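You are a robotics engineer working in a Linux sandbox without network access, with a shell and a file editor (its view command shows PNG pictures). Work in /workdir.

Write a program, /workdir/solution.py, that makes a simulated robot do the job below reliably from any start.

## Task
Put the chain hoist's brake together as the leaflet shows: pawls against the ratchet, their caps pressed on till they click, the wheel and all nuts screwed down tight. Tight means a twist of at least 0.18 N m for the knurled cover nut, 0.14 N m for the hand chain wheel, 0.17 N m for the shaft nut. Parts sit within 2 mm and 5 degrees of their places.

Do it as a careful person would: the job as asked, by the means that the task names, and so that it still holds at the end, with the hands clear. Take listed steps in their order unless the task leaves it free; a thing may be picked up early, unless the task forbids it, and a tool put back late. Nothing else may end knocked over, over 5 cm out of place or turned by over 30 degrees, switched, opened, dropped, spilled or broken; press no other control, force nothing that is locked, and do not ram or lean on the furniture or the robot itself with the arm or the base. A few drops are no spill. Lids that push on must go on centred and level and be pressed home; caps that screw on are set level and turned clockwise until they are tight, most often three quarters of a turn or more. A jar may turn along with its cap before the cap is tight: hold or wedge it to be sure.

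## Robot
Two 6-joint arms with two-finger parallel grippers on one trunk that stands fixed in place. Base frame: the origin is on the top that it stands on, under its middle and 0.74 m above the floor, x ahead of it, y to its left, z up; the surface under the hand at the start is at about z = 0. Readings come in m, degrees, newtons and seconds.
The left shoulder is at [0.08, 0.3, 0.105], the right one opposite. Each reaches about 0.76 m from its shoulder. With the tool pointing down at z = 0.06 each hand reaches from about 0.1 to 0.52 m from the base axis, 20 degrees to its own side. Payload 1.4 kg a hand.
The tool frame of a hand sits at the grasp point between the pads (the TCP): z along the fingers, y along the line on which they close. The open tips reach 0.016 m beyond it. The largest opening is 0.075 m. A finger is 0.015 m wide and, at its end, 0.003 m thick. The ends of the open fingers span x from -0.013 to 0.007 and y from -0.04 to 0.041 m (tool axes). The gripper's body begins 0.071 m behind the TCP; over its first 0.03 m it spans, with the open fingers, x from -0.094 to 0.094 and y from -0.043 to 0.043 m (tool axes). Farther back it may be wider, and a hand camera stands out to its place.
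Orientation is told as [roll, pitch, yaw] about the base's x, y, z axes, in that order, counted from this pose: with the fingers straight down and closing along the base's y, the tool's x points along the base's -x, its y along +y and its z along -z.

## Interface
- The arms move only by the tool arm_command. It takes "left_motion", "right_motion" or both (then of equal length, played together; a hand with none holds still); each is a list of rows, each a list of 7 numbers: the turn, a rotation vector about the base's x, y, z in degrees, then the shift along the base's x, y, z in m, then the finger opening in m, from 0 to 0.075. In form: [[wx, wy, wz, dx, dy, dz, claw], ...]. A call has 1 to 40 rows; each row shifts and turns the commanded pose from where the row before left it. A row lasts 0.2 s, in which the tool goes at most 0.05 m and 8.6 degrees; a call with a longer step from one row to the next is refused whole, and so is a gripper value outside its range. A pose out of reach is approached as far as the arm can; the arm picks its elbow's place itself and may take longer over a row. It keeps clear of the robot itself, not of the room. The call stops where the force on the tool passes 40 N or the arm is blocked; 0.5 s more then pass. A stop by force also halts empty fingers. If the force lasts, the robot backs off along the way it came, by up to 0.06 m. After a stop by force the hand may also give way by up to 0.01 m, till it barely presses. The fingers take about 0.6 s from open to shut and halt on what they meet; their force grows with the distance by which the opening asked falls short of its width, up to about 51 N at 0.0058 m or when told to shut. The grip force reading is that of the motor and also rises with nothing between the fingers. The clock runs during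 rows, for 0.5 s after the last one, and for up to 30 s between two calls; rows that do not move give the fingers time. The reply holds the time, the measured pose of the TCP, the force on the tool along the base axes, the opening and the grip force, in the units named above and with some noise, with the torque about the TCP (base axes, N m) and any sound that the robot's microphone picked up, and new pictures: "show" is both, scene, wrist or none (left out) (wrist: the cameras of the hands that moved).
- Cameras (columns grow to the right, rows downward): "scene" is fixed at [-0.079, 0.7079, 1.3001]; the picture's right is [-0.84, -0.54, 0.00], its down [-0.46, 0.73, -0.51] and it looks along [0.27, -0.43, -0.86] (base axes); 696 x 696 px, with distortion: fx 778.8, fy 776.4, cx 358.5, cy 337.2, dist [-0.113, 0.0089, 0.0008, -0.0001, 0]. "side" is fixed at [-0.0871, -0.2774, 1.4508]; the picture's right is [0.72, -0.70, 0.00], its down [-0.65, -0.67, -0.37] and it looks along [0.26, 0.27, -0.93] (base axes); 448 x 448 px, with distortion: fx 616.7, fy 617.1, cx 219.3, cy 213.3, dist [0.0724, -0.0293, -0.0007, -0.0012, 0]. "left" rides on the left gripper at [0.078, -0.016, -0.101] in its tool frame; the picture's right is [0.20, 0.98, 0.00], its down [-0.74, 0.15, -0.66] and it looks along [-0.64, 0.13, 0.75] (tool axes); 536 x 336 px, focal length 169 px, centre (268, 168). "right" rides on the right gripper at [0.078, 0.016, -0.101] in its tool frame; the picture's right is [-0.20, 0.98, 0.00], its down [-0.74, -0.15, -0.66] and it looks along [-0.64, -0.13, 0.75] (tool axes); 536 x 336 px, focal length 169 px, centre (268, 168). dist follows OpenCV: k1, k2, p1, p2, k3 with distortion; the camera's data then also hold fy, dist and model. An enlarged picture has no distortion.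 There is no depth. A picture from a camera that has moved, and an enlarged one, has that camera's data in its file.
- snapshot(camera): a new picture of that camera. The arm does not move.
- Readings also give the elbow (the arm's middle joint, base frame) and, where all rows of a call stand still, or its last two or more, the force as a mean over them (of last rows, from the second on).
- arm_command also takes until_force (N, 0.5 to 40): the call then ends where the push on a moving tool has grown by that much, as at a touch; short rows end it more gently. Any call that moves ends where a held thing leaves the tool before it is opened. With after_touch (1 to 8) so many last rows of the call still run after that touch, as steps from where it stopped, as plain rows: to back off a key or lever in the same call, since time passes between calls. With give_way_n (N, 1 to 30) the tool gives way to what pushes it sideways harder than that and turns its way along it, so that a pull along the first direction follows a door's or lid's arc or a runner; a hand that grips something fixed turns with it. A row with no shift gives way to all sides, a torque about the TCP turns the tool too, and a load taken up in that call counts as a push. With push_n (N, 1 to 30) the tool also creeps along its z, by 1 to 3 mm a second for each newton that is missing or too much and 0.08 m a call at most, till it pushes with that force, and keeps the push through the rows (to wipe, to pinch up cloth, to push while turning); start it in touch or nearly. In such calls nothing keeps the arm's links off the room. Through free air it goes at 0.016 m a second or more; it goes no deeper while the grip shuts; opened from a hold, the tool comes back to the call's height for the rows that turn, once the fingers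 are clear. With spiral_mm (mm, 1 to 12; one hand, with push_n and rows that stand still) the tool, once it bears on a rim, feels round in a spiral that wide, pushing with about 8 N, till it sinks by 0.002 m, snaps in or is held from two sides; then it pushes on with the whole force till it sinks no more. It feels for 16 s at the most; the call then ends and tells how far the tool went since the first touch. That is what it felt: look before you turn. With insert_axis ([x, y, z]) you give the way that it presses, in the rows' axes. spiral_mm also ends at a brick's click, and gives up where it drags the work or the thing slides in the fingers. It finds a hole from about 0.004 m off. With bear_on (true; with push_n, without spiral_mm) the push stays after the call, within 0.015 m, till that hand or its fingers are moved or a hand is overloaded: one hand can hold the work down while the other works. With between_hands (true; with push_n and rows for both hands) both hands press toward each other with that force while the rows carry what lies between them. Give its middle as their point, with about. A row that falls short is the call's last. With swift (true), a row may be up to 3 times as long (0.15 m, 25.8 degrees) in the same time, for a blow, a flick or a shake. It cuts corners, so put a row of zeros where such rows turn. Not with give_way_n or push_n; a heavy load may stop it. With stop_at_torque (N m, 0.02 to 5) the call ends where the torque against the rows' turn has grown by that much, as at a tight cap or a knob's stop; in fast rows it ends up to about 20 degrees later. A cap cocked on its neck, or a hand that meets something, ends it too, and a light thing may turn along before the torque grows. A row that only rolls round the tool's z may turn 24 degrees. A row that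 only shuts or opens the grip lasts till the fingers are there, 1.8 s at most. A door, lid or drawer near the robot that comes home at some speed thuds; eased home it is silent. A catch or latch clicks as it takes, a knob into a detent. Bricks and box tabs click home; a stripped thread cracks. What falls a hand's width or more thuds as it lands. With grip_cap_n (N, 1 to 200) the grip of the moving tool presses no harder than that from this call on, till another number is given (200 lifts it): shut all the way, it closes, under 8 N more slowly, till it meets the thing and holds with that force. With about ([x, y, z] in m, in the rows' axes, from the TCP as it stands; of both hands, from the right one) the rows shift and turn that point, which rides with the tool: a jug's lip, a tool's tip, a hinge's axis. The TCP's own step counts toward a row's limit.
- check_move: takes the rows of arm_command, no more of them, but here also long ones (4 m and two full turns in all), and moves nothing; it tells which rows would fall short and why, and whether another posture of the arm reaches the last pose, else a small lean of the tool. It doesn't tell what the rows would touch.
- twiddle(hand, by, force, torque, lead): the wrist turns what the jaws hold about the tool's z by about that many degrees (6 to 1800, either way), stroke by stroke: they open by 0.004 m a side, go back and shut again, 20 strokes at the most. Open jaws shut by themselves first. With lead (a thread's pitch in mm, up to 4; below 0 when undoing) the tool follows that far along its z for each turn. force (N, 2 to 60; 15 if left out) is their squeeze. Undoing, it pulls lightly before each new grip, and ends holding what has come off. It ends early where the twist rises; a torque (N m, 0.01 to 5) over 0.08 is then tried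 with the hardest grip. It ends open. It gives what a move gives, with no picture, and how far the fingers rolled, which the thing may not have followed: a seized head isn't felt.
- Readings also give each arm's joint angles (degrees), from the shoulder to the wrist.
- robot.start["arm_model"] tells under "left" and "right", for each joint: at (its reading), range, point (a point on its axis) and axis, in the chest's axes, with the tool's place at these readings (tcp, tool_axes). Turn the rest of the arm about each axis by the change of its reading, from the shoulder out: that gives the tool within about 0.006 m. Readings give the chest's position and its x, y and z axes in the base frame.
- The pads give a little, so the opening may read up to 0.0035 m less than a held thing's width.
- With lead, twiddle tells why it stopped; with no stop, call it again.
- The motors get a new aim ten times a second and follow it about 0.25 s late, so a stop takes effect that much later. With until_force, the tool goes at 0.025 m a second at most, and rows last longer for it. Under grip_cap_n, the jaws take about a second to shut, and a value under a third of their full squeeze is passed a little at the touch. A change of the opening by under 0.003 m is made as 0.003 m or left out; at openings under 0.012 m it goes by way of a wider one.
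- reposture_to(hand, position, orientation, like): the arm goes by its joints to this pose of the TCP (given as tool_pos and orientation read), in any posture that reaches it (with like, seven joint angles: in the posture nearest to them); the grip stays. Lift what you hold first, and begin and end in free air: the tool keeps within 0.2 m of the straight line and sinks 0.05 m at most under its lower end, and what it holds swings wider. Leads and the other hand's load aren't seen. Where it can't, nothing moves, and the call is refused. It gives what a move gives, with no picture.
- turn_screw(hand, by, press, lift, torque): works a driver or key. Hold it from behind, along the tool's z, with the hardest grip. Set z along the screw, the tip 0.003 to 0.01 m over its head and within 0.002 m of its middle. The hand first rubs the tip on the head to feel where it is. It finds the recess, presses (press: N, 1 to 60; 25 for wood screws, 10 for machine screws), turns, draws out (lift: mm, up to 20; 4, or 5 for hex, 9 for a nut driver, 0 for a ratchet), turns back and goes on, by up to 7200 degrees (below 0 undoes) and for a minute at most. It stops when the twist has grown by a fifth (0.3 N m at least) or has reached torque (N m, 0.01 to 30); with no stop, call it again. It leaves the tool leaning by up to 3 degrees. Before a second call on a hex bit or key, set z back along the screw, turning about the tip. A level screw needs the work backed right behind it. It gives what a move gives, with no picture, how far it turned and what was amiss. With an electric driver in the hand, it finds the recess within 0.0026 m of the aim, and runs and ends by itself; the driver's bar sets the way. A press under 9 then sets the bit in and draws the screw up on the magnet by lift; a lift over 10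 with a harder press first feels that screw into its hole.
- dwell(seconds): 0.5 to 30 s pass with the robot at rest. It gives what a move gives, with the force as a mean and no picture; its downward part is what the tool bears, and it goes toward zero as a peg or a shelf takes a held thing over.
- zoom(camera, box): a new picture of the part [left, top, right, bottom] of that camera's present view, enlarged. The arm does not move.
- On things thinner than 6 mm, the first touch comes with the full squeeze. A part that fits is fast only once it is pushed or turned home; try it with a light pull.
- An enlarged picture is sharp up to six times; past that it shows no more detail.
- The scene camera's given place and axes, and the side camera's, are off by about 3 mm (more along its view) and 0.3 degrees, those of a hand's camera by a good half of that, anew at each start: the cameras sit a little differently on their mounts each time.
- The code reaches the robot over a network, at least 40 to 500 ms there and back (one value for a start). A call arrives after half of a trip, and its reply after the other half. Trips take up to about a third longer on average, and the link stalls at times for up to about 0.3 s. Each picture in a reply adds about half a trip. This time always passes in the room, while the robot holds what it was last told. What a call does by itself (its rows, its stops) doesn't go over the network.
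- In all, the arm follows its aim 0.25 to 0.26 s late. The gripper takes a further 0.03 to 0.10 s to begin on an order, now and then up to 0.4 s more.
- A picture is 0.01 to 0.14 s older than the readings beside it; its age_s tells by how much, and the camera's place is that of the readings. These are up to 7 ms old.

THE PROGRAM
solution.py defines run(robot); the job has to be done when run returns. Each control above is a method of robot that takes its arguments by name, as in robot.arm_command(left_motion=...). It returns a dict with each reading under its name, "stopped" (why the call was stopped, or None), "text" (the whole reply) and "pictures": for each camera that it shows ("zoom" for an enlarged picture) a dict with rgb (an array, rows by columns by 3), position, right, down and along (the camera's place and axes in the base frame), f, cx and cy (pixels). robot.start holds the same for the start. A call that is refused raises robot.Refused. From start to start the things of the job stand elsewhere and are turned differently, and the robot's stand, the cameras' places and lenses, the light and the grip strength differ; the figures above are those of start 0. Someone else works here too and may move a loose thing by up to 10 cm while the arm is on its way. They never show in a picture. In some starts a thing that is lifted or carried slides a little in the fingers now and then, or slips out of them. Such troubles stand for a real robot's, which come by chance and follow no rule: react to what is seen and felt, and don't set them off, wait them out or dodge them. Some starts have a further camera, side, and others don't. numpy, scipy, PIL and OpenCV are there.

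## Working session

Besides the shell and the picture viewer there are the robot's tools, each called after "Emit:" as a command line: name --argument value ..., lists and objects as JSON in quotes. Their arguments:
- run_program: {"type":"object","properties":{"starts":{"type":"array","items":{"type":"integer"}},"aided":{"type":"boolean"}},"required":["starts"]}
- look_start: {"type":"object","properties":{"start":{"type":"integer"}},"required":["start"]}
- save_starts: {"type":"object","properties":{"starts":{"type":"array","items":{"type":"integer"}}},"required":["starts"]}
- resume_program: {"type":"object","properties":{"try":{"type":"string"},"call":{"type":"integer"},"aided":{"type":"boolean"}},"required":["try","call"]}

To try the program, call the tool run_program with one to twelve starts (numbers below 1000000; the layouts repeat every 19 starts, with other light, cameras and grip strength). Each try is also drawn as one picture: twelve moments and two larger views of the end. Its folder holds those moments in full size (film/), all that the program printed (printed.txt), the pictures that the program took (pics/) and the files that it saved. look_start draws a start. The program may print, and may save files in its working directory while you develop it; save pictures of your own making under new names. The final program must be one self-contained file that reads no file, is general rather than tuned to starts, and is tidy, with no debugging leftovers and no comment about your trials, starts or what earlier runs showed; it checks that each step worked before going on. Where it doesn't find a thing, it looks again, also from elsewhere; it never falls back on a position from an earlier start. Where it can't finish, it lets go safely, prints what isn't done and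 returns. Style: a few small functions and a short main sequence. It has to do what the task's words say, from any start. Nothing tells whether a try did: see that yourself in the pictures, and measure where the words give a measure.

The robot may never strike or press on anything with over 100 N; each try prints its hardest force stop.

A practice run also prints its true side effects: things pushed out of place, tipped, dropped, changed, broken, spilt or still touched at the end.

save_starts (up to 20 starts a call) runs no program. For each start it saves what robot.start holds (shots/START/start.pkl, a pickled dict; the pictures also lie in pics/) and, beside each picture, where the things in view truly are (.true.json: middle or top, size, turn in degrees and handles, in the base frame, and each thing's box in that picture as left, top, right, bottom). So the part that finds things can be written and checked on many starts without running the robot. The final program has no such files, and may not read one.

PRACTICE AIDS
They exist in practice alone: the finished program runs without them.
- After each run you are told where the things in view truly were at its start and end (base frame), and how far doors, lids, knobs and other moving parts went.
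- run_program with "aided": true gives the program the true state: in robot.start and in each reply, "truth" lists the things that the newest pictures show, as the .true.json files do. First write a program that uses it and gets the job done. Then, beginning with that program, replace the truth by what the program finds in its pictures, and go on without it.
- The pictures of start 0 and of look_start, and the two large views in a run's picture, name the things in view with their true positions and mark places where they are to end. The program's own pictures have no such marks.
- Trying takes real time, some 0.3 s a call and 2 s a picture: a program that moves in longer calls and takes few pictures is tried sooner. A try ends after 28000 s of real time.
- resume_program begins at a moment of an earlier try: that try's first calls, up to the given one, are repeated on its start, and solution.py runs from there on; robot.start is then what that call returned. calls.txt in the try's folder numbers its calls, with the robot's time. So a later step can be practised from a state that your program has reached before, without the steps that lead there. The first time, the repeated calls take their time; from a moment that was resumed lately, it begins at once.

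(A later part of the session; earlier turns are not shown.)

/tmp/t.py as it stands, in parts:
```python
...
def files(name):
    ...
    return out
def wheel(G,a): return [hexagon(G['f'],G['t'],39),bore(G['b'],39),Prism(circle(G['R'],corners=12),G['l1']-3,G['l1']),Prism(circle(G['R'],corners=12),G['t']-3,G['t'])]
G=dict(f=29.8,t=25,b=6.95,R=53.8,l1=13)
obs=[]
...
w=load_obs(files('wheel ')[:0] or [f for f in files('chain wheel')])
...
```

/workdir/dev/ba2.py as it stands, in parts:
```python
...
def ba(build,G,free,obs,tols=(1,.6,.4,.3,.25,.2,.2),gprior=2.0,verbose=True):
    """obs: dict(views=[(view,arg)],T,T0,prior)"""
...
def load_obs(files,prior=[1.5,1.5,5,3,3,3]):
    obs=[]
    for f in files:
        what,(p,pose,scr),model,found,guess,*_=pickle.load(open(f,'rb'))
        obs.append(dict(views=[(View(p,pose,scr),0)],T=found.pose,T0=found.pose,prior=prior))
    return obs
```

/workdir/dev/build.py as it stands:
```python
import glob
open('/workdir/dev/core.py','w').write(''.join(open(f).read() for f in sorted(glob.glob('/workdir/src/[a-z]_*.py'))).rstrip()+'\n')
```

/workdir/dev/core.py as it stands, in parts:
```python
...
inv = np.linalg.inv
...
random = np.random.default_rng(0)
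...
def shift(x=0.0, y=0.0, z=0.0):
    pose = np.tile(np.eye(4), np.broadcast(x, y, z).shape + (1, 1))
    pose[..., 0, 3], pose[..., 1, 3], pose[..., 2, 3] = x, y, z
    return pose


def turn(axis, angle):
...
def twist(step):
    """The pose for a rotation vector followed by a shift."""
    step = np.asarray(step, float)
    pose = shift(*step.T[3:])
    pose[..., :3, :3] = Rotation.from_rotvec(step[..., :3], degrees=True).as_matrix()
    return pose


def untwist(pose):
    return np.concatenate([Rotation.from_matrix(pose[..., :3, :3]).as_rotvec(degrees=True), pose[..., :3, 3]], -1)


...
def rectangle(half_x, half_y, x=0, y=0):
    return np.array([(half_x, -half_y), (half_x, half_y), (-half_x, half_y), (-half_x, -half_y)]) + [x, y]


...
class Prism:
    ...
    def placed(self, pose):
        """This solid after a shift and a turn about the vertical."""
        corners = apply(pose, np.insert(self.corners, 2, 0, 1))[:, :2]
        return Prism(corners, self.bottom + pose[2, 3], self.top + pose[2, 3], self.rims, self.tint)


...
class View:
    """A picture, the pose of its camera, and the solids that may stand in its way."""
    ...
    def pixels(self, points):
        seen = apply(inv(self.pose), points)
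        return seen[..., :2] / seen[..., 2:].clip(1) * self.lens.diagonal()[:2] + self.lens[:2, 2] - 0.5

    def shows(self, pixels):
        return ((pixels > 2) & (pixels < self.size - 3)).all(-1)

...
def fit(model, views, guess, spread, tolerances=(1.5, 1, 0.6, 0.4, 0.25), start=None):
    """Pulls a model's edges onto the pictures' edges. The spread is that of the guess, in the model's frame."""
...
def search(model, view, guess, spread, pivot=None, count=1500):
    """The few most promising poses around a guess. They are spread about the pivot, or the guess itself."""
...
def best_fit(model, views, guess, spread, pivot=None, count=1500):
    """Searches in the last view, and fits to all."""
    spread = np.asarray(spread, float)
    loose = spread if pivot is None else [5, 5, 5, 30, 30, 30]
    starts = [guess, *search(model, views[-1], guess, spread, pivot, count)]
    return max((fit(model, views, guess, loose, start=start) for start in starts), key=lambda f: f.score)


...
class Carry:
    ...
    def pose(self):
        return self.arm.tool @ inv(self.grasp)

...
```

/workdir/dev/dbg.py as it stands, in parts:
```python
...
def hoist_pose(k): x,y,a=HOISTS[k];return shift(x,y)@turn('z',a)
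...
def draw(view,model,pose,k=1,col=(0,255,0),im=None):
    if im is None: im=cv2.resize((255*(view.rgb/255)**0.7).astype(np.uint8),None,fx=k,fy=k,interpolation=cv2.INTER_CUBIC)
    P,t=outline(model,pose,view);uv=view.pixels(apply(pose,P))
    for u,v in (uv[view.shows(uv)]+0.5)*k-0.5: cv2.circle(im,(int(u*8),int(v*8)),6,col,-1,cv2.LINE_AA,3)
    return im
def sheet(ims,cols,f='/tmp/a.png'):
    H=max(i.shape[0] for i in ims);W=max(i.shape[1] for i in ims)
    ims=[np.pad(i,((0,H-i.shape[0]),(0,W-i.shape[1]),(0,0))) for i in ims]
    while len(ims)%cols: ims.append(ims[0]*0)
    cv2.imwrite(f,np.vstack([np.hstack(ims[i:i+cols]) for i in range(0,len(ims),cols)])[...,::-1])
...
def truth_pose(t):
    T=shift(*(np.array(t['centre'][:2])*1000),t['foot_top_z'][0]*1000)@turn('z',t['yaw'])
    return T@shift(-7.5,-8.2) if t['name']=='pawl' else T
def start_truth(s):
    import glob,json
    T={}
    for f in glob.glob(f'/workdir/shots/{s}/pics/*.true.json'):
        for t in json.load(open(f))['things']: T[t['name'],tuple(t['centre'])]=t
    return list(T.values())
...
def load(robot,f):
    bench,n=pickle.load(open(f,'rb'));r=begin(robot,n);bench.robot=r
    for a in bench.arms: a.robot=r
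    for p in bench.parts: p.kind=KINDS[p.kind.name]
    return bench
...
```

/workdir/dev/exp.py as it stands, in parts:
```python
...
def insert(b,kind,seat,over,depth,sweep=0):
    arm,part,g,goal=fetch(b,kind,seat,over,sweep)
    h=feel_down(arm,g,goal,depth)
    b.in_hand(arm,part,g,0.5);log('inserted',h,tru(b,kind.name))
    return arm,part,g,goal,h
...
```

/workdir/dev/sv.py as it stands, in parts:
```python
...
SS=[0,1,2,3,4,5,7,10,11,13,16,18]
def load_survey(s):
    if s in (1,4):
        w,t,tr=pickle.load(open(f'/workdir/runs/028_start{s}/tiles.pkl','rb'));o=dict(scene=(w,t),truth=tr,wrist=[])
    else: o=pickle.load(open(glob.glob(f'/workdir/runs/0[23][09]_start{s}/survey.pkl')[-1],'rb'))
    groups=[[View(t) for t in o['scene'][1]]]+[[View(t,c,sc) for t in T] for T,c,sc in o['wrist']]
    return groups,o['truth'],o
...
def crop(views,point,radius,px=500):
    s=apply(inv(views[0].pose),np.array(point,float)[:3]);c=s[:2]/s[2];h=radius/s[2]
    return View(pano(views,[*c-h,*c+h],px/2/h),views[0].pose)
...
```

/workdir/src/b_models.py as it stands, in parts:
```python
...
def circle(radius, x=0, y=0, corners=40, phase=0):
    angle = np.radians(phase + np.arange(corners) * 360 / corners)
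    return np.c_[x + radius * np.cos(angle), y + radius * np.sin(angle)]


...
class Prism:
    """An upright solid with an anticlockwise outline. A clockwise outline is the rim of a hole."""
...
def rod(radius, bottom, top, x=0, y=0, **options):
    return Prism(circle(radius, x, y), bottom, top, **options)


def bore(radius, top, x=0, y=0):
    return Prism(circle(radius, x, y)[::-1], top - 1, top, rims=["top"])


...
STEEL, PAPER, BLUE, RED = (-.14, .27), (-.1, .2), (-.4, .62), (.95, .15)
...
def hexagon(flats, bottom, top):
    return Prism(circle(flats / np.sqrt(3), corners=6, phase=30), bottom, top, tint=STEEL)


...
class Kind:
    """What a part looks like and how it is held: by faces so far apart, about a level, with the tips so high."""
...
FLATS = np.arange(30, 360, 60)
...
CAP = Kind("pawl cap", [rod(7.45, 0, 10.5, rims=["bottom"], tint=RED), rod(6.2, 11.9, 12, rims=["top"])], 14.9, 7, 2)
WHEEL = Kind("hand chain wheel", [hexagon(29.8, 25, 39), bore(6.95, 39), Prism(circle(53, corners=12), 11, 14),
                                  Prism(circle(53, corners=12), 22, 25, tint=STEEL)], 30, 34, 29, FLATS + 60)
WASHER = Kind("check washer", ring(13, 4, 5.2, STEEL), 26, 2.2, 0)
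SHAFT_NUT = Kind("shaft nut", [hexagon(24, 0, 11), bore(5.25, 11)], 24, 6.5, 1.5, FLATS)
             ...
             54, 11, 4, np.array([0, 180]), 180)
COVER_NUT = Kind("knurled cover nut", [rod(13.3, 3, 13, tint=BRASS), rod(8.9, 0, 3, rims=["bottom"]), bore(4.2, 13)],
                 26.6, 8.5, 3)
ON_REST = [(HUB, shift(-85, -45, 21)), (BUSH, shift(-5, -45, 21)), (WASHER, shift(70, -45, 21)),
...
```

View /tmp/a.png

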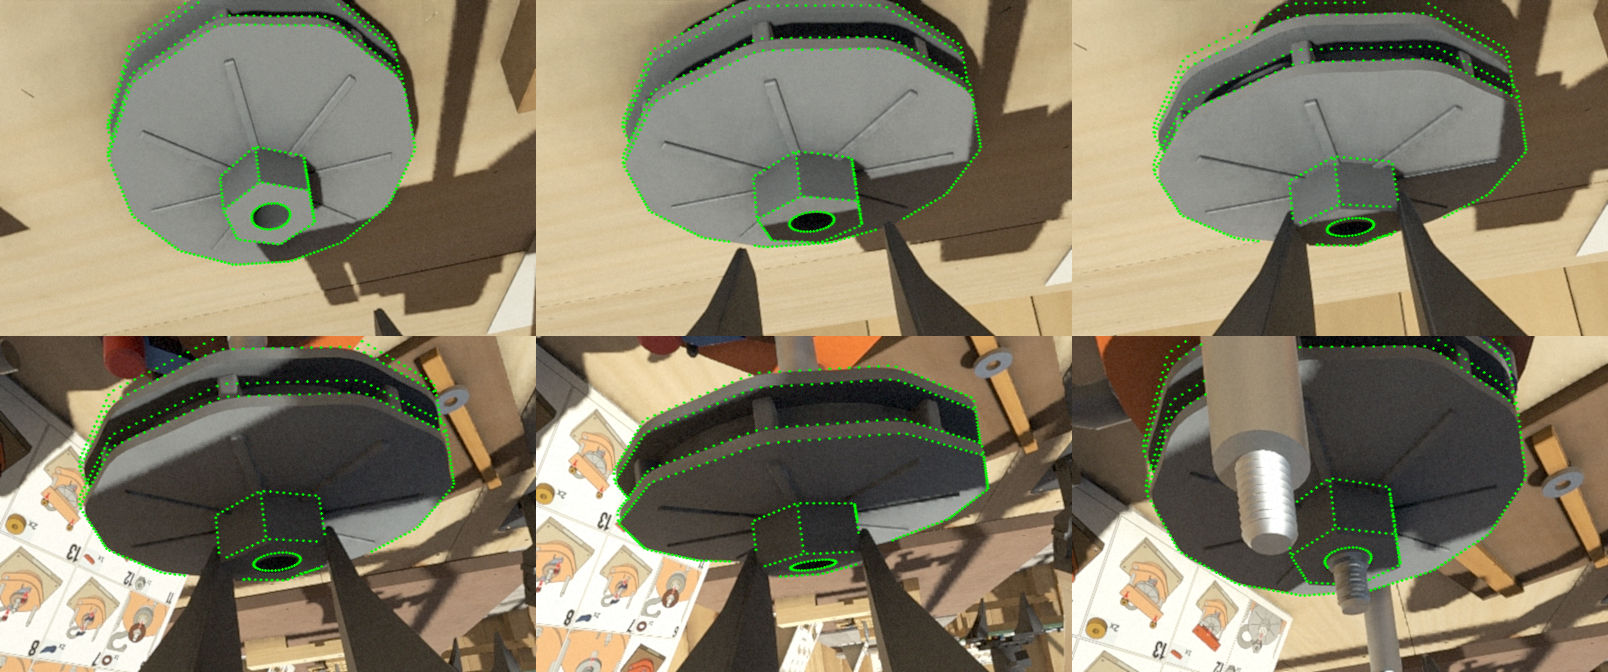

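```bash
cd /workdir; python3 - <<'E'
s=open('/tmp/t.py').read()
s=s[:s.index("G=dict(f")]+'''
G=dict(f=30.1,t=24.8,b=7,R=54,l1=13.4)
F=files('chain wheel');w=load_obs(F)
for it in range(2):
    for o,f in zip(w,F):
        guess=pickle.load(open(f,'rb'))[4];v=o['views'][0][0];m=wheel(G,0);sp=np.array([3,3,5,2,2,2.])
        R=[fit(m,[v],guess,sp,start=st) for st in [guess,*search(m,v,guess,sp)]]
        S=[fit(m,[v],guess,sp,start=guess@twist(random.normal(size=6)*sp*.7),tolerances=(1,.6,.4,.25)) for _ in range(12)]
        b=max(R+S,key=lambda r:r.score);o['T']=o['T0']=b.pose
        if it: print(f[-14:-4],np.array([r.score for r in R]),np.sort([r.score for r in S])[-4:],untwist(inv(guess)@b.pose).round(1))
    G=ba(wheel,G,[k for k in G if k!='R'],w,tols=(.4,.3,.25,.2,.2))
ims=[draw(o['views'][0][0],wheel(G,0),o['T']) for o in w[2:4]+w[-1:]];sheet(ims,3);print(w[-1]['T'][:3,3])
'''
open('/tmp/t.py','w').write(s)
E
python3 /tmp/t.py
```

```text
0.633 f=30.30(0.07) t=24.87(0.04) b=7.01(0.06) l1=13.43(0.05)
0533_sight [0.69 0.69 0.69 0.69 0.69] [0.68 0.68 0.69 0.69] [ 0.2 -0.   0.4  1.2 -0.9  2.4]
0537_sight [0.69 0.69 0.69 0.69 0.69] [0.69 0.69 0.69 0.7 ] [-0.1  0.1 -0.  -0.1  0.8 -1.4]
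/0547_held [0.46 0.68 0.68 0.68 0.68] [0.68 0.68 0.68 0.68] [-0.  -0.1 -0.  -0.   2.9 -1. ]
/0549_held [0.67 0.67 0.67 0.67 0.67] [0.67 0.67 0.67 0.67] [ 0.1  0.1 -0.1  0.3  2.5 -1. ]
/0568_held [0.67 0.67 0.67 0.67 0.67] [0.48 0.64 0.67 0.67] [-1.2  0.1  0.3  0.2  1.8 -1. ]
/0582_held [0.48 0.68 0.68 0.68 0.68] [0.48 0.49 0.67 0.67] [-3.2 -0.1  0.1  0.4  0.4 -1. ]
/0600_held [0.67 0.67 0.67 0.67 0.67] [0.67 0.67 0.67 0.68] [-3.9  0.6 -0.2 -0.1 -0.  -0.9]
0668_sight [0.67 0.67 0.67 0.67 0.67] [0.68 0.68 0.68 0.68] [-0.   0.2  0.2 -0.2 -0.5 -0.3]
0.633 f=30.29(0.07) t=24.87(0.04) b=7.01(0.06) l1=13.43(0.05)
[ 359.75 -150.44  103.71]
```

View /tmp/a.png

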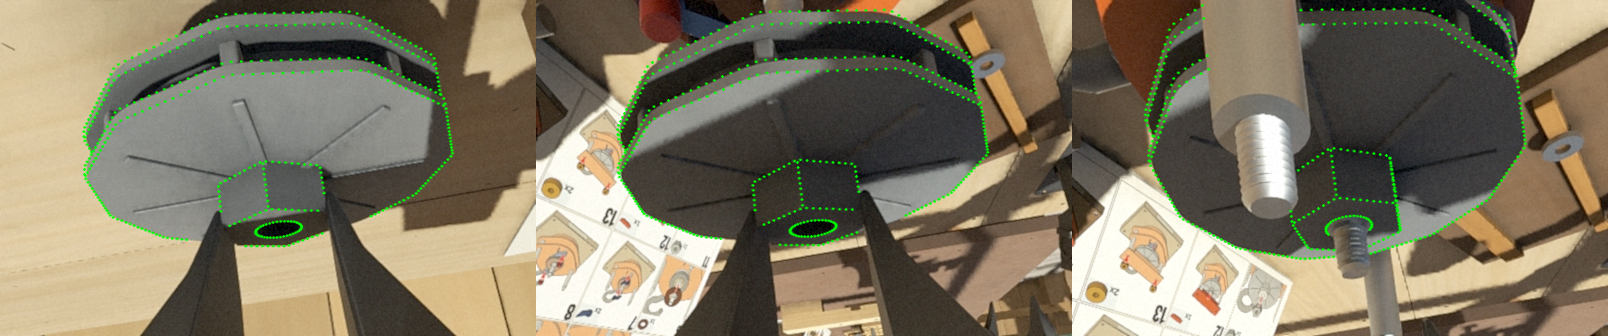

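```bash
cd /workdir; python3 - <<'E'
p='src/b_models.py';s=open(p).read()
a=s.index('WHEEL = Kind');b=s.index('WASHER = Kind')
s=s[:a]+'''WHEEL = Kind("hand chain wheel", [hexagon(30.35, 24.85, 39), bore(7, 39), Prism(circle(54.12, corners=12), 10.4, 13.4),
                                  Prism(circle(54.12, corners=12), 21.85, 24.85, tint=STEEL)], 30, 34, 29, FLATS + 60)
'''+s[b:]
open(p,'w').write(s)
s=open('/tmp/t.py').read()
s=s[:s.index("def wheel")]+'''
def nut(G,a): return [rod(G['R'],G['h'],13),rod(G['r'],0,G['h'],rims=['bottom']),bore(G['b'],13)]
G=dict(R=13.3,h=3,r=8.9,b=4.2)
F=files('knurled');w=load_obs(F)
for it in range(2):
    for o,f in zip(w,F):
        fo,guess=pickle.load(open(f,'rb'))[3:5];v=o['views'][0][0];m=nut(G,0);sp=np.array([3,3,5,2,2,2.])
        R=[fit(m,[v],guess,sp,start=st) for st in [guess,*search(m,v,guess,sp)]]
        S=[fit(m,[v],guess,sp,start=guess@twist(random.normal(size=6)*sp*.7),tolerances=(1,.6,.4,.25)) for _ in range(12)]
        b=max(R+S,key=lambda r:r.score);o['T']=o['T0']=b.pose
        if it: print(f[-14:-4],round(fo.score,2),round(b.score,2),untwist(inv(fo.pose)@b.pose).round(1),np.sqrt(np.diag(inv(b.certainty+np.diag(1/sp**2)))))
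    G=ba(nut,G,[k for k in G if k!='R'],w,tols=(.4,.3,.25,.2,.2))
ims=[draw(o['views'][0][0],nut(G,0),o['T']) for o in w[1:5]+w[-3:-1]];sheet(ims,3)
'''
open('/tmp/t.py','w').write(s)
E
python3 dev/build.py; python3 /tmp/t.py; grep -e aligned -e pulled -e 'FETCH' runs/028_start4/dev.txt | tail -22 | cut -c1-110
```

```text
0.847 h=3.07(0.06) r=8.77(0.11) b=4.20(0.03)
0867_sight 0.83 0.82 [-0.3 -0.2 -0.1  0.3 -0.4 -0.4] [0.8  0.87 4.95 0.44 0.68 0.6 ]
0873_sight 0.81 0.83 [ 0.1  0.1  0.4 -0.3  0.4  0.2] [0.71 0.78 4.88 0.48 0.7  0.4 ]
/0883_held 0.8 0.81 [ 0.   0.   0.  -0.2  0.3  0.1] [0.8  0.92 5.   0.63 0.91 0.41]
/0885_held 0.84 0.84 [ 0.   0.  -0.  -0.2  0.2  0.1] [0.8  0.91 5.   0.62 0.9  0.41]
/0907_held 0.83 0.84 [ 0.  -0.   0.  -0.2  0.3  0.1] [0.78 0.91 5.   0.63 0.91 0.4 ]
/0919_held 0.83 0.84 [ 0.   0.1  0.  -0.2  0.3  0.1] [0.76 0.86 5.   0.61 0.88 0.38]
/0934_held 0.84 0.85 [ 0.   0.  -0.  -0.2  0.2  0.1] [0.74 0.83 4.97 0.58 0.84 0.38]
/0944_held 0.84 0.84 [ 0.   0.1 -0.  -0.2  0.2  0.1] [0.74 0.84 4.97 0.58 0.84 0.39]
1041_sight 0.69 0.77 [ 0.5  0.4  0.2 -1.3  1.8  1.5] [0.77 0.84 4.89 0.47 0.68 0.54]
1044_sight 0.83 0.82 [-0.2 -0.3 -0.3  0.1 -0.2 -0.2] [0.8  0.92 4.94 0.36 0.72 0.63]
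1048_sight 0.82 0.83 [ 0.   0.   0.  -0.2  0.5  0.3] [0.72 0.85 4.93 0.35 0.73 0.46]
/1054_held 0.87 0.87 [ 0.1  0.  -0.  -0.1  0.3  0.1] [0.78 1.02 5.   0.47 0.94 0.49]
/1056_held 0.88 0.88 [ 0.1  0.  -0.  -0.1  0.3  0.1] [0.78 1.02 5.   0.47 0.93 0.49]
1084_sight 0.84 0.84 [ 0.2 -0.1 -0.2  0.1 -0.  -0.1] [0.84 0.91 4.92 0.42 0.64 0.63]
1092_sight 0.78 0.78 [ 0.1 -0.  -0.  -0.2  0.4  0.2] [0.78 0.83 4.81 0.49 0.69 0.46]
/1102_held 0.85 0.85 [ 0.   0.  -0.  -0.1  0.2  0.1] [0.84 0.97 5.   0.59 0.87 0.49]
/1104_held 0.88 0.88 [ 0.   0.1 -0.  -0.2  0.3  0.1] [0.84 0.96 5.   0.59 0.86 0.48]
1203_sight 0.76 0.81 [ 0.3  0.3  0.1 -0.6  0.9  0.8] [0.82 0.89 4.91 0.44 0.66 0.58]
0.848 h=3.09(0.06) r=8.74(0.11) b=4.20(0.03)
708 972.8 FETCH shaft nut right 5.9 tilt 25
734 1000.5 aligned [ 0.02 -0.17 -0.14  0.53  0.74 12.22] right w 22.9 None
738 1009.9 pulled 1.1 [-3.0, -3.9, -12.3] right w 22.9 None
823 1204.0 FETCH wheel guard right 3.0 tilt 25
851 1240.1 aligned [ 0.02  0.26  0.07 -0.23  0.55 13.52] right w 53.9 None
865 1251.3 FETCH knurled cover nut right 3.9 tilt 35
900 1289.1 aligned [ 0.19 -0.27  0.   -0.42 -0.3  10.63] right w 25.3 None
904 1298.5 pulled 3.4 [-1.4, -2.7, -3.2] right w 25.3 None
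912 1307.3 aligned [-0.17  0.14  0.02 -0.75 -0.16 10.9 ] right w 25.3 None
916 1316.4 pulled 3.6 [-0.8, -2.7, -2.6] right w 25.3 None
928 1328.9 aligned [-0.2  -0.09 -0.13 -1.59 -1.36  9.91] right w 25.2 None
931 1337.4 pulled 3.1 [-1.1, -1.5, -3.9] right w 25.0 None
937 1344.4 aligned [ 0.57 -0.58 -0.22  0.35  0.87 11.47] right w 25.0 None
941 1353.8 pulled 4.2 [-1.6, -2.4, -3.2] right w 25.0 None
949 1362.8 aligned [ 0.24 -0.33  0.16 -0.17  0.62 10.73] right w 25.0 None
953 1372.2 pulled 1.1 [-0.2, -6.8, -12.4] right w 25.0 None
1042 1573.2 FETCH knurled cover nut right 4.1 tilt 30
1068 1605.7 aligned [ 0.04  0.21  0.3  -0.71 -0.24 11.44] right w 25.8 None
1072 1615.1 pulled 1.9 [-1.1, -0.9, -2.1] right w 25.8 None
1082 1630.1 FETCH knurled cover nut right 3.7 tilt 30
1112 1662.4 aligned [ 0.07 -0.07  0.2   0.32  0.31 11.52] right w 25.0 None
1116 1672.0 pulled 1.1 [-4.4, -2.0, -11.6] right w 25.0 None
```

View /tmp/a.png

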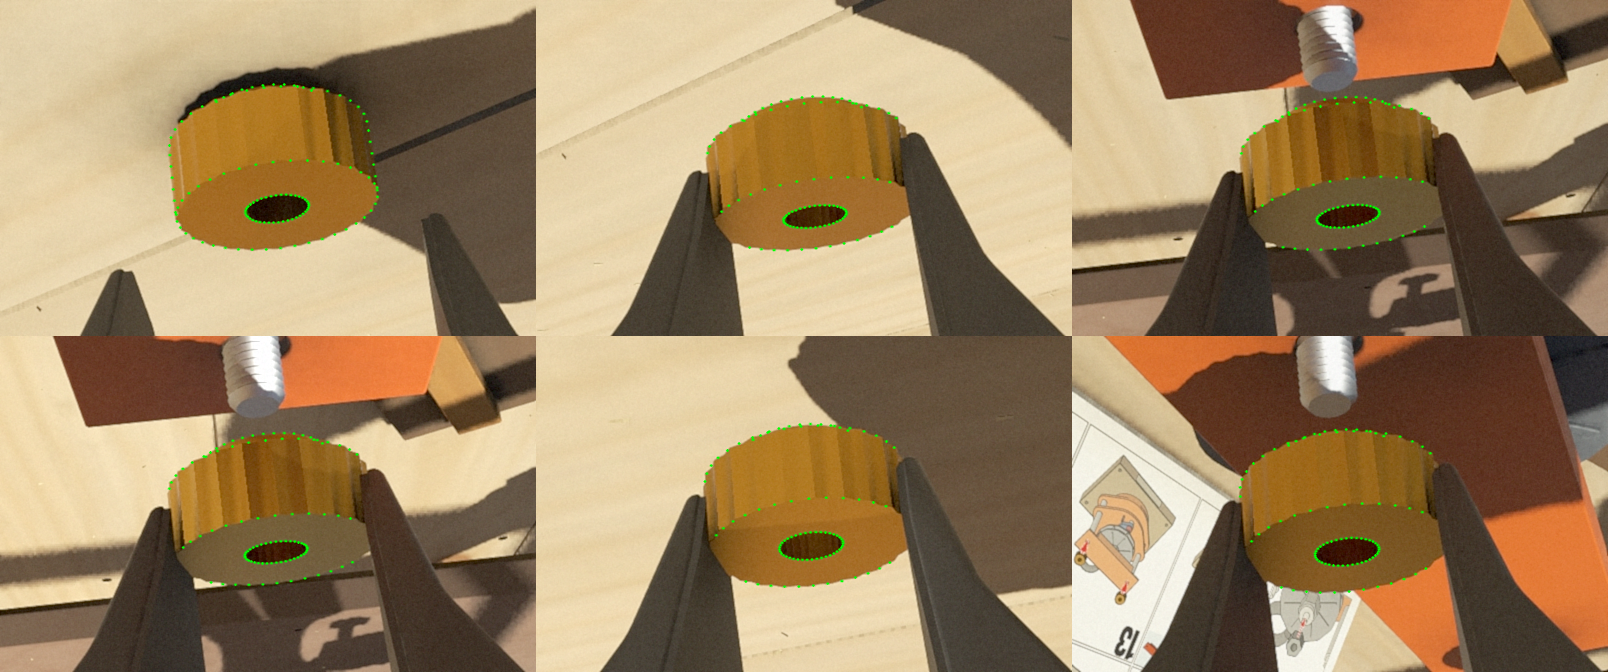

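```bash
cd /workdir; cat > /tmp/t.py <<'E'
import sys;sys.path.insert(0,'/workdir/dev')
from sv import *
def ld(f): return pickle.load(open(f,'rb'))
for r in ('028_start4','028_start1'):
    L=[l.split() for l in open(f'/workdir/runs/{r}/dev.txt')];H=hoist_pose(int(r[-1]))
    for i,w in enumerate(L):
        if w[2]!='DONE': continue
        n=int(w[0]);step=STEPS[int(w[3])]
        _,(p,pose,scr),m,fo,guess,*_=ld(f'/workdir/runs/{r}/tr/{n:04d}_sight.pkl');_,(pg,poseg,scrg),mg,fg,mid,*_=ld(f'/workdir/runs/{r}/tr/{n-1:04d}_gauge.pkl')
        v=View(p,pose,scr);b=best_fit(step.kind.model,[v],guess,[3,3,5,3,3,3]);cam=mid@inv(fg.pose)@poseg
        T=cam@inv(pose)@b.pose;seat=H@shift(z=PLATE)@step.seat;e=T[:3,3]-seat[:3,3];ray=seat[:3,3]-cam[:3,3];d=norm(ray);ray/=d
        print(r[-1],step.kind.name[-9:].rjust(9),round(b.score,2),'range',round(d),'err',e,'along',round(e@ray,2),'across',round(norm(e-(e@ray)*ray),2),'size*',round(1-e@ray/d,4),'cam',(cam[:3,3]-pose[:3,3]))
E
python3 /tmp/t.py; awk '$1>=900 && $1<=956' runs/028_start4/dev.txt | grep -e creep -e stroke -e pulled | cut -c1-110
```

```text
4 brake hub 0.81 range 169 err [-0.2  -0.26  0.14] along -0.29 across 0.19 size* 1.0017 cam [0.01 0.18 0.12]
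4 tion disc 0.82 range 165 err [0.5  0.86 0.12] along 0.41 across 0.92 size* 0.9975 cam [ 0.08 -0.04  0.18]
4 onze bush 0.67 range 161 err [-1.61 -1.13 -0.34] along -1.12 across 1.65 size* 1.007 cam [-0.04  0.13  0.15]
4 chet ring 0.68 range 168 err [-0.58  0.57  0.64] along -0.84 across 0.6 size* 1.005 cam [0.16 0.07 0.17]
4 tion disc 0.74 range 159 err [-0.    0.71  0.25] along 0.01 across 0.75 size* 0.9999 cam [0.   0.05 0.11]
4      pawl 0.72 range 158 err [ 0.09 -0.29  0.59] along -0.62 across 0.22 size* 1.0039 cam [0.18 0.01 0.06]
4      pawl 0.78 range 154 err [-0.09  0.2   0.55] along -0.46 across 0.37 size* 1.003 cam [-0.2  -0.17 -0.33]
4  pawl cap 0.73 range 160 err [ 0.02 -0.18  0.43] along -0.31 across 0.34 size* 1.002 cam [ 0.13 -0.13  0.12]
4  pawl cap 0.69 range 166 err [-0.44 -0.07  0.54] along -0.7 across 0.1 size* 1.0042 cam [-0.13  0.68  0.08]
4 ain wheel 0.68 range 167 err [-0.11 -0.08 -0.46] along 0.21 across 0.44 size* 0.9987 cam [-0.14  0.33  0.2 ]
4 ck washer 0.83 range 162 err [-0.28  0.25 -0.04] along -0.09 across 0.37 size* 1.0006 cam [ 0.86 -0.53  0.55]
4 shaft nut 0.84 range 162 err [-0.35 -0.63 -0.04] along -0.47 across 0.55 size* 1.0029 cam [ 0.16 -0.18  0.01]
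4 eel guard 0.77 range 169 err [-0.43  1.82 -1.78] along 2.5 across 0.64 size* 0.9852 cam [ 0.87 -0.55 -1.1 ]
4 cover nut 0.79 range 160 err [ 0.53 -3.64  2.03] along -4.1 across 0.94 size* 1.0257 cam [ 0.2  -0.82  0.21]
4 cover nut 0.81 range 161 err [ 0.23 -1.32  2.65] along -2.6 across 1.44 size* 1.0162 cam [1.77 0.9  1.73]
1 brake hub 0.83 range 172 err [ 0.32 -0.13  0.07] along 0.19 across 0.3 size* 0.9989 cam [-0.12 -0.19  0.1 ]
1 tion disc 0.86 range 168 err [-0.07  0.08  0.65] along -0.48 across 0.44 size* 1.0029 cam [-0.12 -0.13 -0.18]
1 onze bush 0.67 range 164 err [-0.37 -0.06  0.52] along -0.59 across 0.23 size* 1.0036 cam [ 0.06 -0.14  0.23]
1 chet ring 0.69 range 166 err [-0.11  0.2   0.9 ] along -0.71 across 0.6 size* 1.0043 cam [-0.16  0.02  0.07]
1 tion disc 0.86 range 163 err [ 0.56 -0.24  0.11] along 0.36 across 0.5 size* 0.9978 cam [ 0.   -0.13  0.01]
1      pawl 0.74 range 174 err [-0.45  0.17  0.41] along -0.61 across 0.16 size* 1.0035 cam [-0.02 -0.14  0.15]
1      pawl 0.79 range 164 err [-0.22  0.01  0.03] along -0.1 across 0.2 size* 1.0006 cam [-0.23 -0.06  0.01]
901 1290.8 creep [-0.15 -0.82  9.11] [3.3, 1.8, 5.4]
902 1291.6 creep [ 0.28 -1.01  8.86] [2.3, -0.3, 6.3]
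903 1297.0 stroke True [  -0.69    0.15 -120.09   -1.22   -2.84    9.77] [0.04, 0.0, 0.06] right w 25.3 None
904 1298.5 pulled 3.4 [-1.4, -2.7, -3.2] right w 25.3 None
913 1308.7 creep [-0.85 -0.4   9.45] [3.4, 2.0, 2.3]
914 1309.5 creep [-0.47 -0.53  9.2 ] [3.4, 0.5, 5.3]
915 1315.0 stroke True [  -0.7     0.29 -119.89   -2.02   -2.81    9.82] [0.01, 0.02, 0.06] right w 25.3 None
916 1316.4 pulled 3.6 [-0.8, -2.7, -2.6] right w 25.3 None
929 1330.6 creep [-0.6  -1.49  9.36] [4.8, 0.4, 3.5]
930 1336.0 stroke True [  -0.26   -0.31 -119.83    0.65   -1.94    9.75] [0.06, 0.02, 0.01] right w 25.2 None
931 1337.4 pulled 3.1 [-1.1, -1.5, -3.9] right w 25.0 None
938 1345.9 creep [0.26 0.75 9.33] [3.3, 0.4, 5.4]
939 1346.9 creep [0.78 0.37 9.32] [3.8, -1.2, 7.1]
940 1352.4 stroke True [  -1.04   -0.13 -119.94   -3.11   -2.98    9.64] [0.01, -0.01, 0.04] right w 25.0 None
941 1353.8 pulled 4.2 [-1.6, -2.4, -3.2] right w 25.0 None
950 1364.4 creep [ 0.05 -0.27  8.9 ] [5.1, 0.8, 7.3]
951 1365.2 creep [ 0.12 -0.39  8.58] [4.5, -2.1, 9.8]
952 1370.8 stroke True [  -0.9     0.64 -119.7    -1.77    0.18    8.99] [0.19, -0.09, 0.08] right w 25.0 None
953 1372.2 pulled 1.1 [-0.2, -6.8, -12.4] right w 25.0 None
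```

```bash
cd /workdir; cat > /tmp/t.py <<'E'
import sys;sys.path.insert(0,'/workdir/dev')
from sv import *
from ba2 import *
def ld(f): return pickle.load(open(f,'rb'))
r='/workdir/runs/028_start4';H=hoist_pose(4);mid=H@shift(z=PLATE+35)
def guard(G): return [Prism(rectangle(G['L'],G['W']),G['g0'],17),bore(G['gb'],17,POST),bore(G['gb'],17,-POST),Prism(rectangle(G['l'],G['W']),0,G['g0'],['bottom'])]
def nut(G): return [rod(G['R'],G['h'],13),rod(8.8,0,G['h'],rims=['bottom']),bore(G['b'],13)]
def build(G,a):
    m=HOIST+[x.placed(shift(z=104)@turn('z',G['wy'])) for x in WHEEL.model]+[x.placed(shift(G['gx'],G['gy'],147)@turn('z',90+G['ga'])) for x in guard(G)]
    for s in (1,-1)[:a]: m=m+[x.placed(shift(0,s*POST,164)) for x in nut(G)]
    return [x.placed(shift(z=-120)) for x in m]
G=dict(L=87.8,W=26.85,g0=14.3,gb=4.8,l=60,R=13.3,h=3,b=4.2,wy=-1,gx=0,gy=0,ga=0);obs=[]
for n,a in ((864,0),(1041,1),(1203,2)):
    _,(p,pose,scr),m,fo,guess,motors,side,tool=ld(f'{r}/tr/{n:04d}_sight.pkl');_,(pg,poseg,scrg),*_=ld(f'{r}/tr/{n-1:04d}_gauge.pkl')
    V=[View(p,pose,scr[:3]),View(pg,pose,scr[:3])];f=best_fit(build(G,a),V,mid,[1,1,1,3,3,3]);print(round(f.score,2),untwist(inv(mid)@f.pose))
    obs.append(dict(views=[(v,a) for v in V],T=f.pose,T0=f.pose,prior=[1,1,1,3,3,3]))
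G=ba(build,G,list(G),obs,tols=(.6,.4,.3,.25,.2,.2))
for o in obs: print(untwist(inv(mid)@o['T']))
sheet([draw(v,build(G,a),o['T']) for k in (0,1) for o in obs for v,a in o['views'][k:k+1]],3)
E
python3 /tmp/t.py
```

```text
0.52 [ 0.06 -0.29  0.17 -0.22  1.44 -1.48]
0.7 [ 0.46  1.53  0.14 -1.06 -1.23 -0.37]
0.42 [ 0.55 -0.47  0.17  0.04  0.97 -0.  ]
0.622 L=89.41(0.12) W=26.84(0.04) g0=14.70(0.12) gb=4.90(0.06) l=60.72(0.28) R=13.63(0.05) h=2.98(0.11) b=4.29(0.06) wy=-2.15(0.25) gx=-0.88(0.05) gy=0.12(0.09) ga=-0.28(0.05)
[-0.3   0.25  0.47  0.19  0.77 -1.41]
[-0.18  0.81  0.47  0.27 -1.3   0.06]
[-0.07  0.23  0.29  0.21  0.5   0.13]
```

View /tmp/a.png

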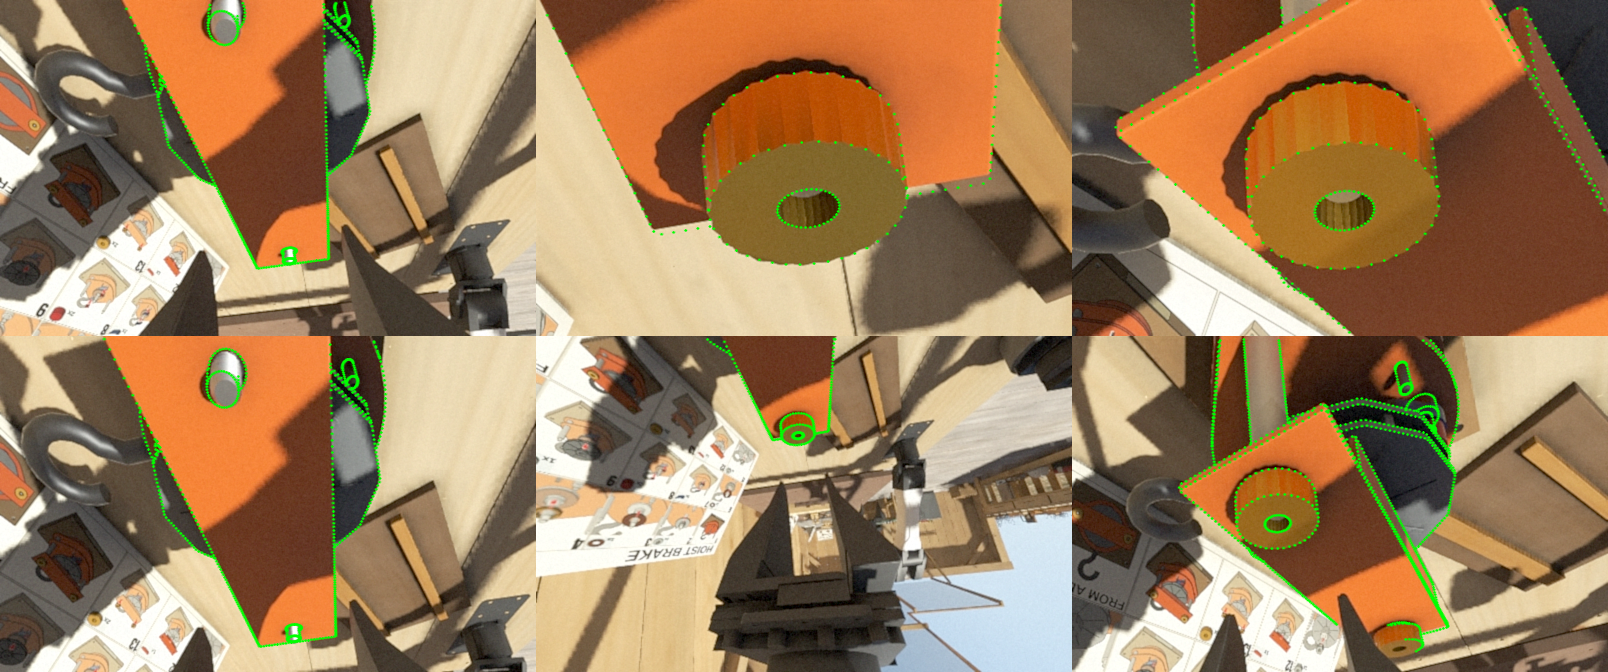

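```bash
cd /workdir; cat > /tmp/t.py <<'E'
import sys;sys.path.insert(0,'/workdir/dev')
from sv import *
from ba2 import *
print({t['name'][-9:]:t['size'] for t in start_truth(0)})
def nut(G,a): return [rod(G['R'],G['h'],13),rod(8.8,0,G['h'],rims=['bottom']),bore(G['b'],13)]
def hexn(G,a): return [hexagon(G['f'],0,11),bore(G['b'],11)]
def guard(G,a): return [Prism(rectangle(G['L'],G['W']),G['g0'],17),bore(G['gb'],17,POST),bore(G['gb'],17,-POST),Prism(rectangle(G['l'],G['W']),0,G['g0'],['bottom'])]
J=((COVER_NUT,nut,dict(R=13.5,h=3,b=4.2)),(SHAFT_NUT,hexn,dict(f=24,b=5.25)),(GUARD,guard,dict(L=88,W=27,g0=14.3,gb=4.8,l=60)))
O={(k.name,w):[] for k,*_ in J for w in (0,1)}
for s in SS:
    groups,tr,o=load_survey(s)
    for gi,g in enumerate(groups):
        for k,b,G in J:
            for T in [truth_pose(t) for t in tr if t['name']==k.name]:
                d=norm(T[:3,3]-g[0].pose[:3,3])
                if (gi and d>450) or not any(v.shows(v.pixels(T[:3,3])) for v in g): continue
                v=crop(g,T[:3,3]+[0,0,6],k.radius+25,int(2*(k.radius+25)*g[0].lens[0,0]/d));v.screens=g[0].screens
                f=best_fit(b(G,0),[v],T,[.1,.1,2,6,6,.1],count=600)
                if f.score>.6: O[k.name,gi>0].append(dict(views=[(v,0)],T=f.pose,T0=f.pose,prior=[.3,.3,3,30,30,.5]))
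for k,b,G in J:
    for w in (0,1): print(k.name,w,len(O[k.name,w]),end=' ');ba(b,G,list(G),O[k.name,w],tols=(.5,.4,.3,.3))
E
python3 /tmp/t.py
```

```text
{'brake hub': [0.052, 0.052, 0.018], 'tion disc': [0.052, 0.052, 0.003], 'onze bush': [0.031, 0.031, 0.006], 'chet ring': [0.058, 0.058, 0.006], 'ck washer': [0.026, 0.026, 0.004], 'pawl': [0.032, 0.034, 0.008], 'eel guard': [0.176, 0.054, 0.017], 'pawl cap': [0.015, 0.015, 0.012], 'cover nut': [0.027, 0.027, 0.013], 'ain wheel': [0.106, 0.106, 0.039], 'shaft nut': [0.024, 0.028, 0.011], 'arts rest': [0.25, 0.17, 0.021]}
knurled cover nut 0 23 0.838 R=13.56(0.03) h=3.06(0.11) b=4.08(0.04)
knurled cover nut 1 28 0.785 R=13.55(0.03) h=3.25(0.13) b=4.00(0.04)
shaft nut 0 11 0.825 f=24.15(0.07) b=5.12(0.05)
shaft nut 1 21 0.778 f=24.25(0.07) b=5.03(0.04)
wheel guard 0 8 0.763 L=87.89(0.09) W=26.87(0.03) g0=16.88(0.10) gb=4.68(0.05) l=60.80(0.15)
wheel guard 1 3 0.831 L=87.93(0.11) W=26.84(0.06) g0=16.84(0.18) gb=4.60(0.07) l=60.17(0.18)
```

```bash
cd /workdir; sed -i 's/rod(13.3, 3, 13, tint=BRASS), rod(8.9, 0, 3, rims=\["bottom"\]), bore(4.2, 13)/rod(13.5, 3, 13, tint=BRASS), rod(8.9, 0, 3, rims=["bottom"]), bore(4.25, 13)/; s/ 26.6, 8.5, 3)/ 27, 8.5, 3)/' src/b_models.py; tail -22 runs/028_start1/moves.txt | cut -c1-210; echo; awk '($1>=476 && $1<=487) || ($1=="#" && $2=="pressed")' runs/028_start4/moves.txt | cut -c1-210
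```

```text
429 461.9 l 2 [-0.0, 1.1, -0.7, 3.9, -0.5, -15.3] 0.0 {} -> [410.6, 160.5, 134.8] F [-1.4, -0.3, 0.3] M [0.03, 0.03, 0.04] w 0.0 38.0 
430 462.8 l 2 [0.2, -0.6, 0.4, -1.1, -1.5, -4.9] 0.0 {} -> [408.6, 158.3, 128.3] F [5.1, -1.4, 1.5] M [0.02, 0.05, -0.04] w 0.0 38.8 
431 463.6 l 1 [-0.2, 0.5, -0.4, 1.7, 0.4, 6.1] 0.0 {} -> [412.1, 158.4, 134.9] F [-5.2, 1.7, -2.7] M [0.0, -0.06, 0.02] w 0.0 38.9 
432 464.6 l 2 [0.2, -0.6, 0.4, -1.1, -1.5, -4.9] 0.0 {} -> [410.4, 157.8, 130.4] F [4.3, -1.1, 1.2] M [-0.01, 0.08, -0.05] w 0.0 38.5 
433 465.3 l 1 [-0.2, 0.7, -0.4, 0.1, 0.8, 4.1] 0.0 {} -> [411.4, 158.0, 134.9] F [-4.6, 1.1, -3.3] M [0.05, -0.03, 0.01] w 0.0 38.6 
434 466.3 l 2 [0.2, -0.6, 0.4, -1.1, -1.5, -4.9] 0.0 {} -> [408.9, 157.4, 127.7] F [5.3, -0.7, 1.6] M [0.01, 0.09, -0.03] w 0.0 38.2 
435 467.1 l 1 [-0.3, 0.6, -0.4, 1.5, 1.2, 6.6] 0.0 {} -> [411.0, 157.5, 135.9] F [-3.8, 1.8, -2.1] M [0.0, -0.05, 0.04] w 0.0 38.5 
436 468.1 l 2 [0.2, -0.6, 0.4, -1.1, -1.5, -4.9] 0.0 {} -> [409.5, 155.8, 131.8] F [3.2, -0.7, 1.6] M [0.02, 0.09, -0.01] w 0.0 38.4 
437 469.4 l 4 [0.3, 0.1, 0.2, -0.2, 0.9, -7.2] 0.0 {} -> [409.2, 157.0, 123.6] F [1.4, -1.0, 3.3] M [-0.01, 0.03, -0.03] w 0.0 38.9 
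438 472.0 l 10 [0.0, 0.0, 0.0, 0.0, 0.0, 0.0] 0.0 {'push_n': 26, 'insert_axis': [0, 0, -1]} -> [409.7, 156.6, 114.9] F [-5.4, 3.2, 26.4] M [-0.22, -0.22, 0.0] w 0.0 38.7 
# pressed 26 [ 0.27 -0.87  3.91] 
439 473.4 l 4 [-0.0, 0.1, 0.1, 0.8, 0.8, 48.6] 0.0 {} -> [411.6, 157.1, 150.8] F [-3.3, 2.5, -2.9] M [-0.07, -0.05, -0.01] w 0.0 38.5 
440 474.2 l 1 [0.0, 0.0, 0.0, 0.0, 0.0, 0.0] 0.0 {} -> [411.7, 157.1, 151.8] F [-3.5, 0.9, -1.4] M [-0.02, -0.01, -0.03] w 0.0 38.7 
441 475.1 l 2 [-0.2, 0.9, -0.9, -0.8, 2.2, -16.5] 0.0 {} -> [410.1, 159.6, 136.0] F [-0.1, 0.1, 2.0] M [0.05, 0.07, 0.05] w 0.0 38.5 
442 476.1 l 2 [0.2, -0.6, 0.4, -1.1, -1.5, -4.9] 0.0 {} -> [409.1, 158.3, 129.0] F [4.8, -1.5, 1.5] M [-0.02, 0.03, -0.03] w 0.0 38.7 
443 476.9 l 1 [-0.3, 0.4, -0.5, 1.2, 1.0, 5.3] 0.0 {} -> [410.6, 159.2, 134.0] F [-3.0, 0.7, -2.2] M [0.04, -0.02, 0.03] w 0.0 38.7 
444 477.9 l 2 [0.2, -0.6, 0.4, -1.1, -1.5, -4.9] 0.0 {} -> [409.0, 158.3, 128.5] F [3.9, -0.8, 2.4] M [0.0, 0.05, -0.04] w 0.0 39.0 
445 478.6 l 1 [-0.5, 0.5, -0.1, 1.4, 0.4, 6.0] 0.0 {} -> [411.1, 158.4, 135.4] F [-0.3, -0.4, -1.0] M [0.03, 0.0, 0.02] w 0.0 38.5 
446 479.6 l 2 [0.2, -0.6, 0.4, -1.1, -1.5, -4.9] 0.0 {} -> [409.0, 157.2, 130.2] F [3.8, -0.3, 2.0] M [-0.01, 0.0, -0.01] w 0.0 38.5 
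447 480.4 l 1 [-0.1, 0.6, -0.4, 1.2, 1.4, 4.5] 0.0 {} -> [410.7, 157.8, 133.9] F [-5.5, 1.6, -2.6] M [0.01, -0.06, 0.05] w 0.0 38.1 
448 481.4 l 2 [0.2, -0.6, 0.4, -1.1, -1.5, -4.9] 0.0 {} -> [409.0, 156.6, 129.6] F [0.0, 1.3, -0.8] M [-0.01, 0.04, -0.05] w 0.0 38.9 
449 482.5 l 3 [0.1, 0.0, -0.0, 0.1, 0.2, -5.0] 0.0 {} -> [409.6, 157.0, 125.4] F [0.0, 0.3, 0.8] M [0.04, 0.04, 0.0] w 0.0 38.5 

476 611.2 r 1 [0.0, 0.0, 0.0, 0.0, 0.0, 0.0] 0.0 {} -> [405.4, -149.9, 161.7] F [1.0, 0.9, 0.8] M [-0.01, -0.01, 0.02] w 0.0 40.4 
477 612.2 r 2 [-0.7, 1.2, 0.4, 4.0, 0.0, -18.2] 0.0 {} -> [408.7, -149.6, 143.2] F [-3.0, -0.1, -0.6] M [-0.05, 0.07, -0.04] w 0.0 39.5 
478 613.2 r 2 [-0.1, -0.6, -0.4, -1.1, 1.6, -4.9] 0.0 {} -> [408.6, -147.4, 138.2] F [2.7, -0.2, 2.3] M [0.0, 0.07, 0.01] w 0.0 40.1 
479 614.0 r 1 [0.6, 0.1, -0.2, -0.5, -0.4, 7.2] 0.0 {} -> [409.7, -148.0, 145.0] F [-2.0, 1.0, -2.2] M [0.0, -0.03, -0.01] w 0.0 40.0 
480 615.0 r 2 [-0.1, -0.6, -0.4, -1.1, 1.6, -4.9] 0.0 {} -> [407.6, -147.8, 141.3] F [2.4, 0.2, 1.2] M [-0.03, 0.03, 0.02] w 0.0 40.5 
481 615.9 r 1 [0.1, 0.5, 0.3, 0.9, -1.2, 4.7] 0.0 {} -> [408.7, -148.7, 146.4] F [-3.4, -1.3, -1.8] M [0.0, -0.06, -0.03] w 0.0 40.0 
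482 616.9 r 2 [-0.1, -0.6, -0.4, -1.1, 1.6, -4.9] 0.0 {} -> [407.7, -147.7, 140.1] F [3.4, 2.5, 1.5] M [-0.07, 0.01, 0.01] w 0.0 39.8 
483 617.7 r 1 [0.2, 0.5, 0.6, 0.3, -0.1, 5.5] 0.0 {} -> [408.7, -146.8, 147.0] F [-2.6, -0.5, -2.2] M [-0.01, -0.02, 0.0] w 0.0 40.1 
484 618.7 r 2 [-0.1, -0.6, -0.4, -1.1, 1.6, -4.9] 0.0 {} -> [406.1, -145.2, 140.6] F [3.3, 1.1, 2.2] M [0.01, 0.04, 0.04] w 0.0 40.3 
485 619.9 r 3 [0.1, 0.1, 0.0, 0.3, -0.4, -4.9] 0.0 {} -> [405.8, -146.4, 135.9] F [3.5, 1.6, 0.0] M [-0.01, 0.05, 0.07] w 0.0 40.4 
486 622.5 r 10 [0.0, 0.0, 0.0, 0.0, 0.0, 0.0] 0.0 {'push_n': 26, 'insert_axis': [0, 0, -1]} -> [405.2, -146.8, 126.5] F [-8.0, -3.3, 26.2] M [-0.08, 0.17, 0.0] w 0.0 40.3 heard: snap
# pressed 26 [ 0.09 -1.59  3.54] heard: snap
487 624.0 r 4 [-0.1, 0.0, 0.0, 0.1, -0.2, 48.6] 0.0 {} -> [406.5, -145.4, 161.4] F [-2.9, -1.9, -0.8] M [0.03, -0.03, 0.05] w 0.0 40.2 
# pressed 26 [-0.27 -0.63  4.82] heard: snap
```

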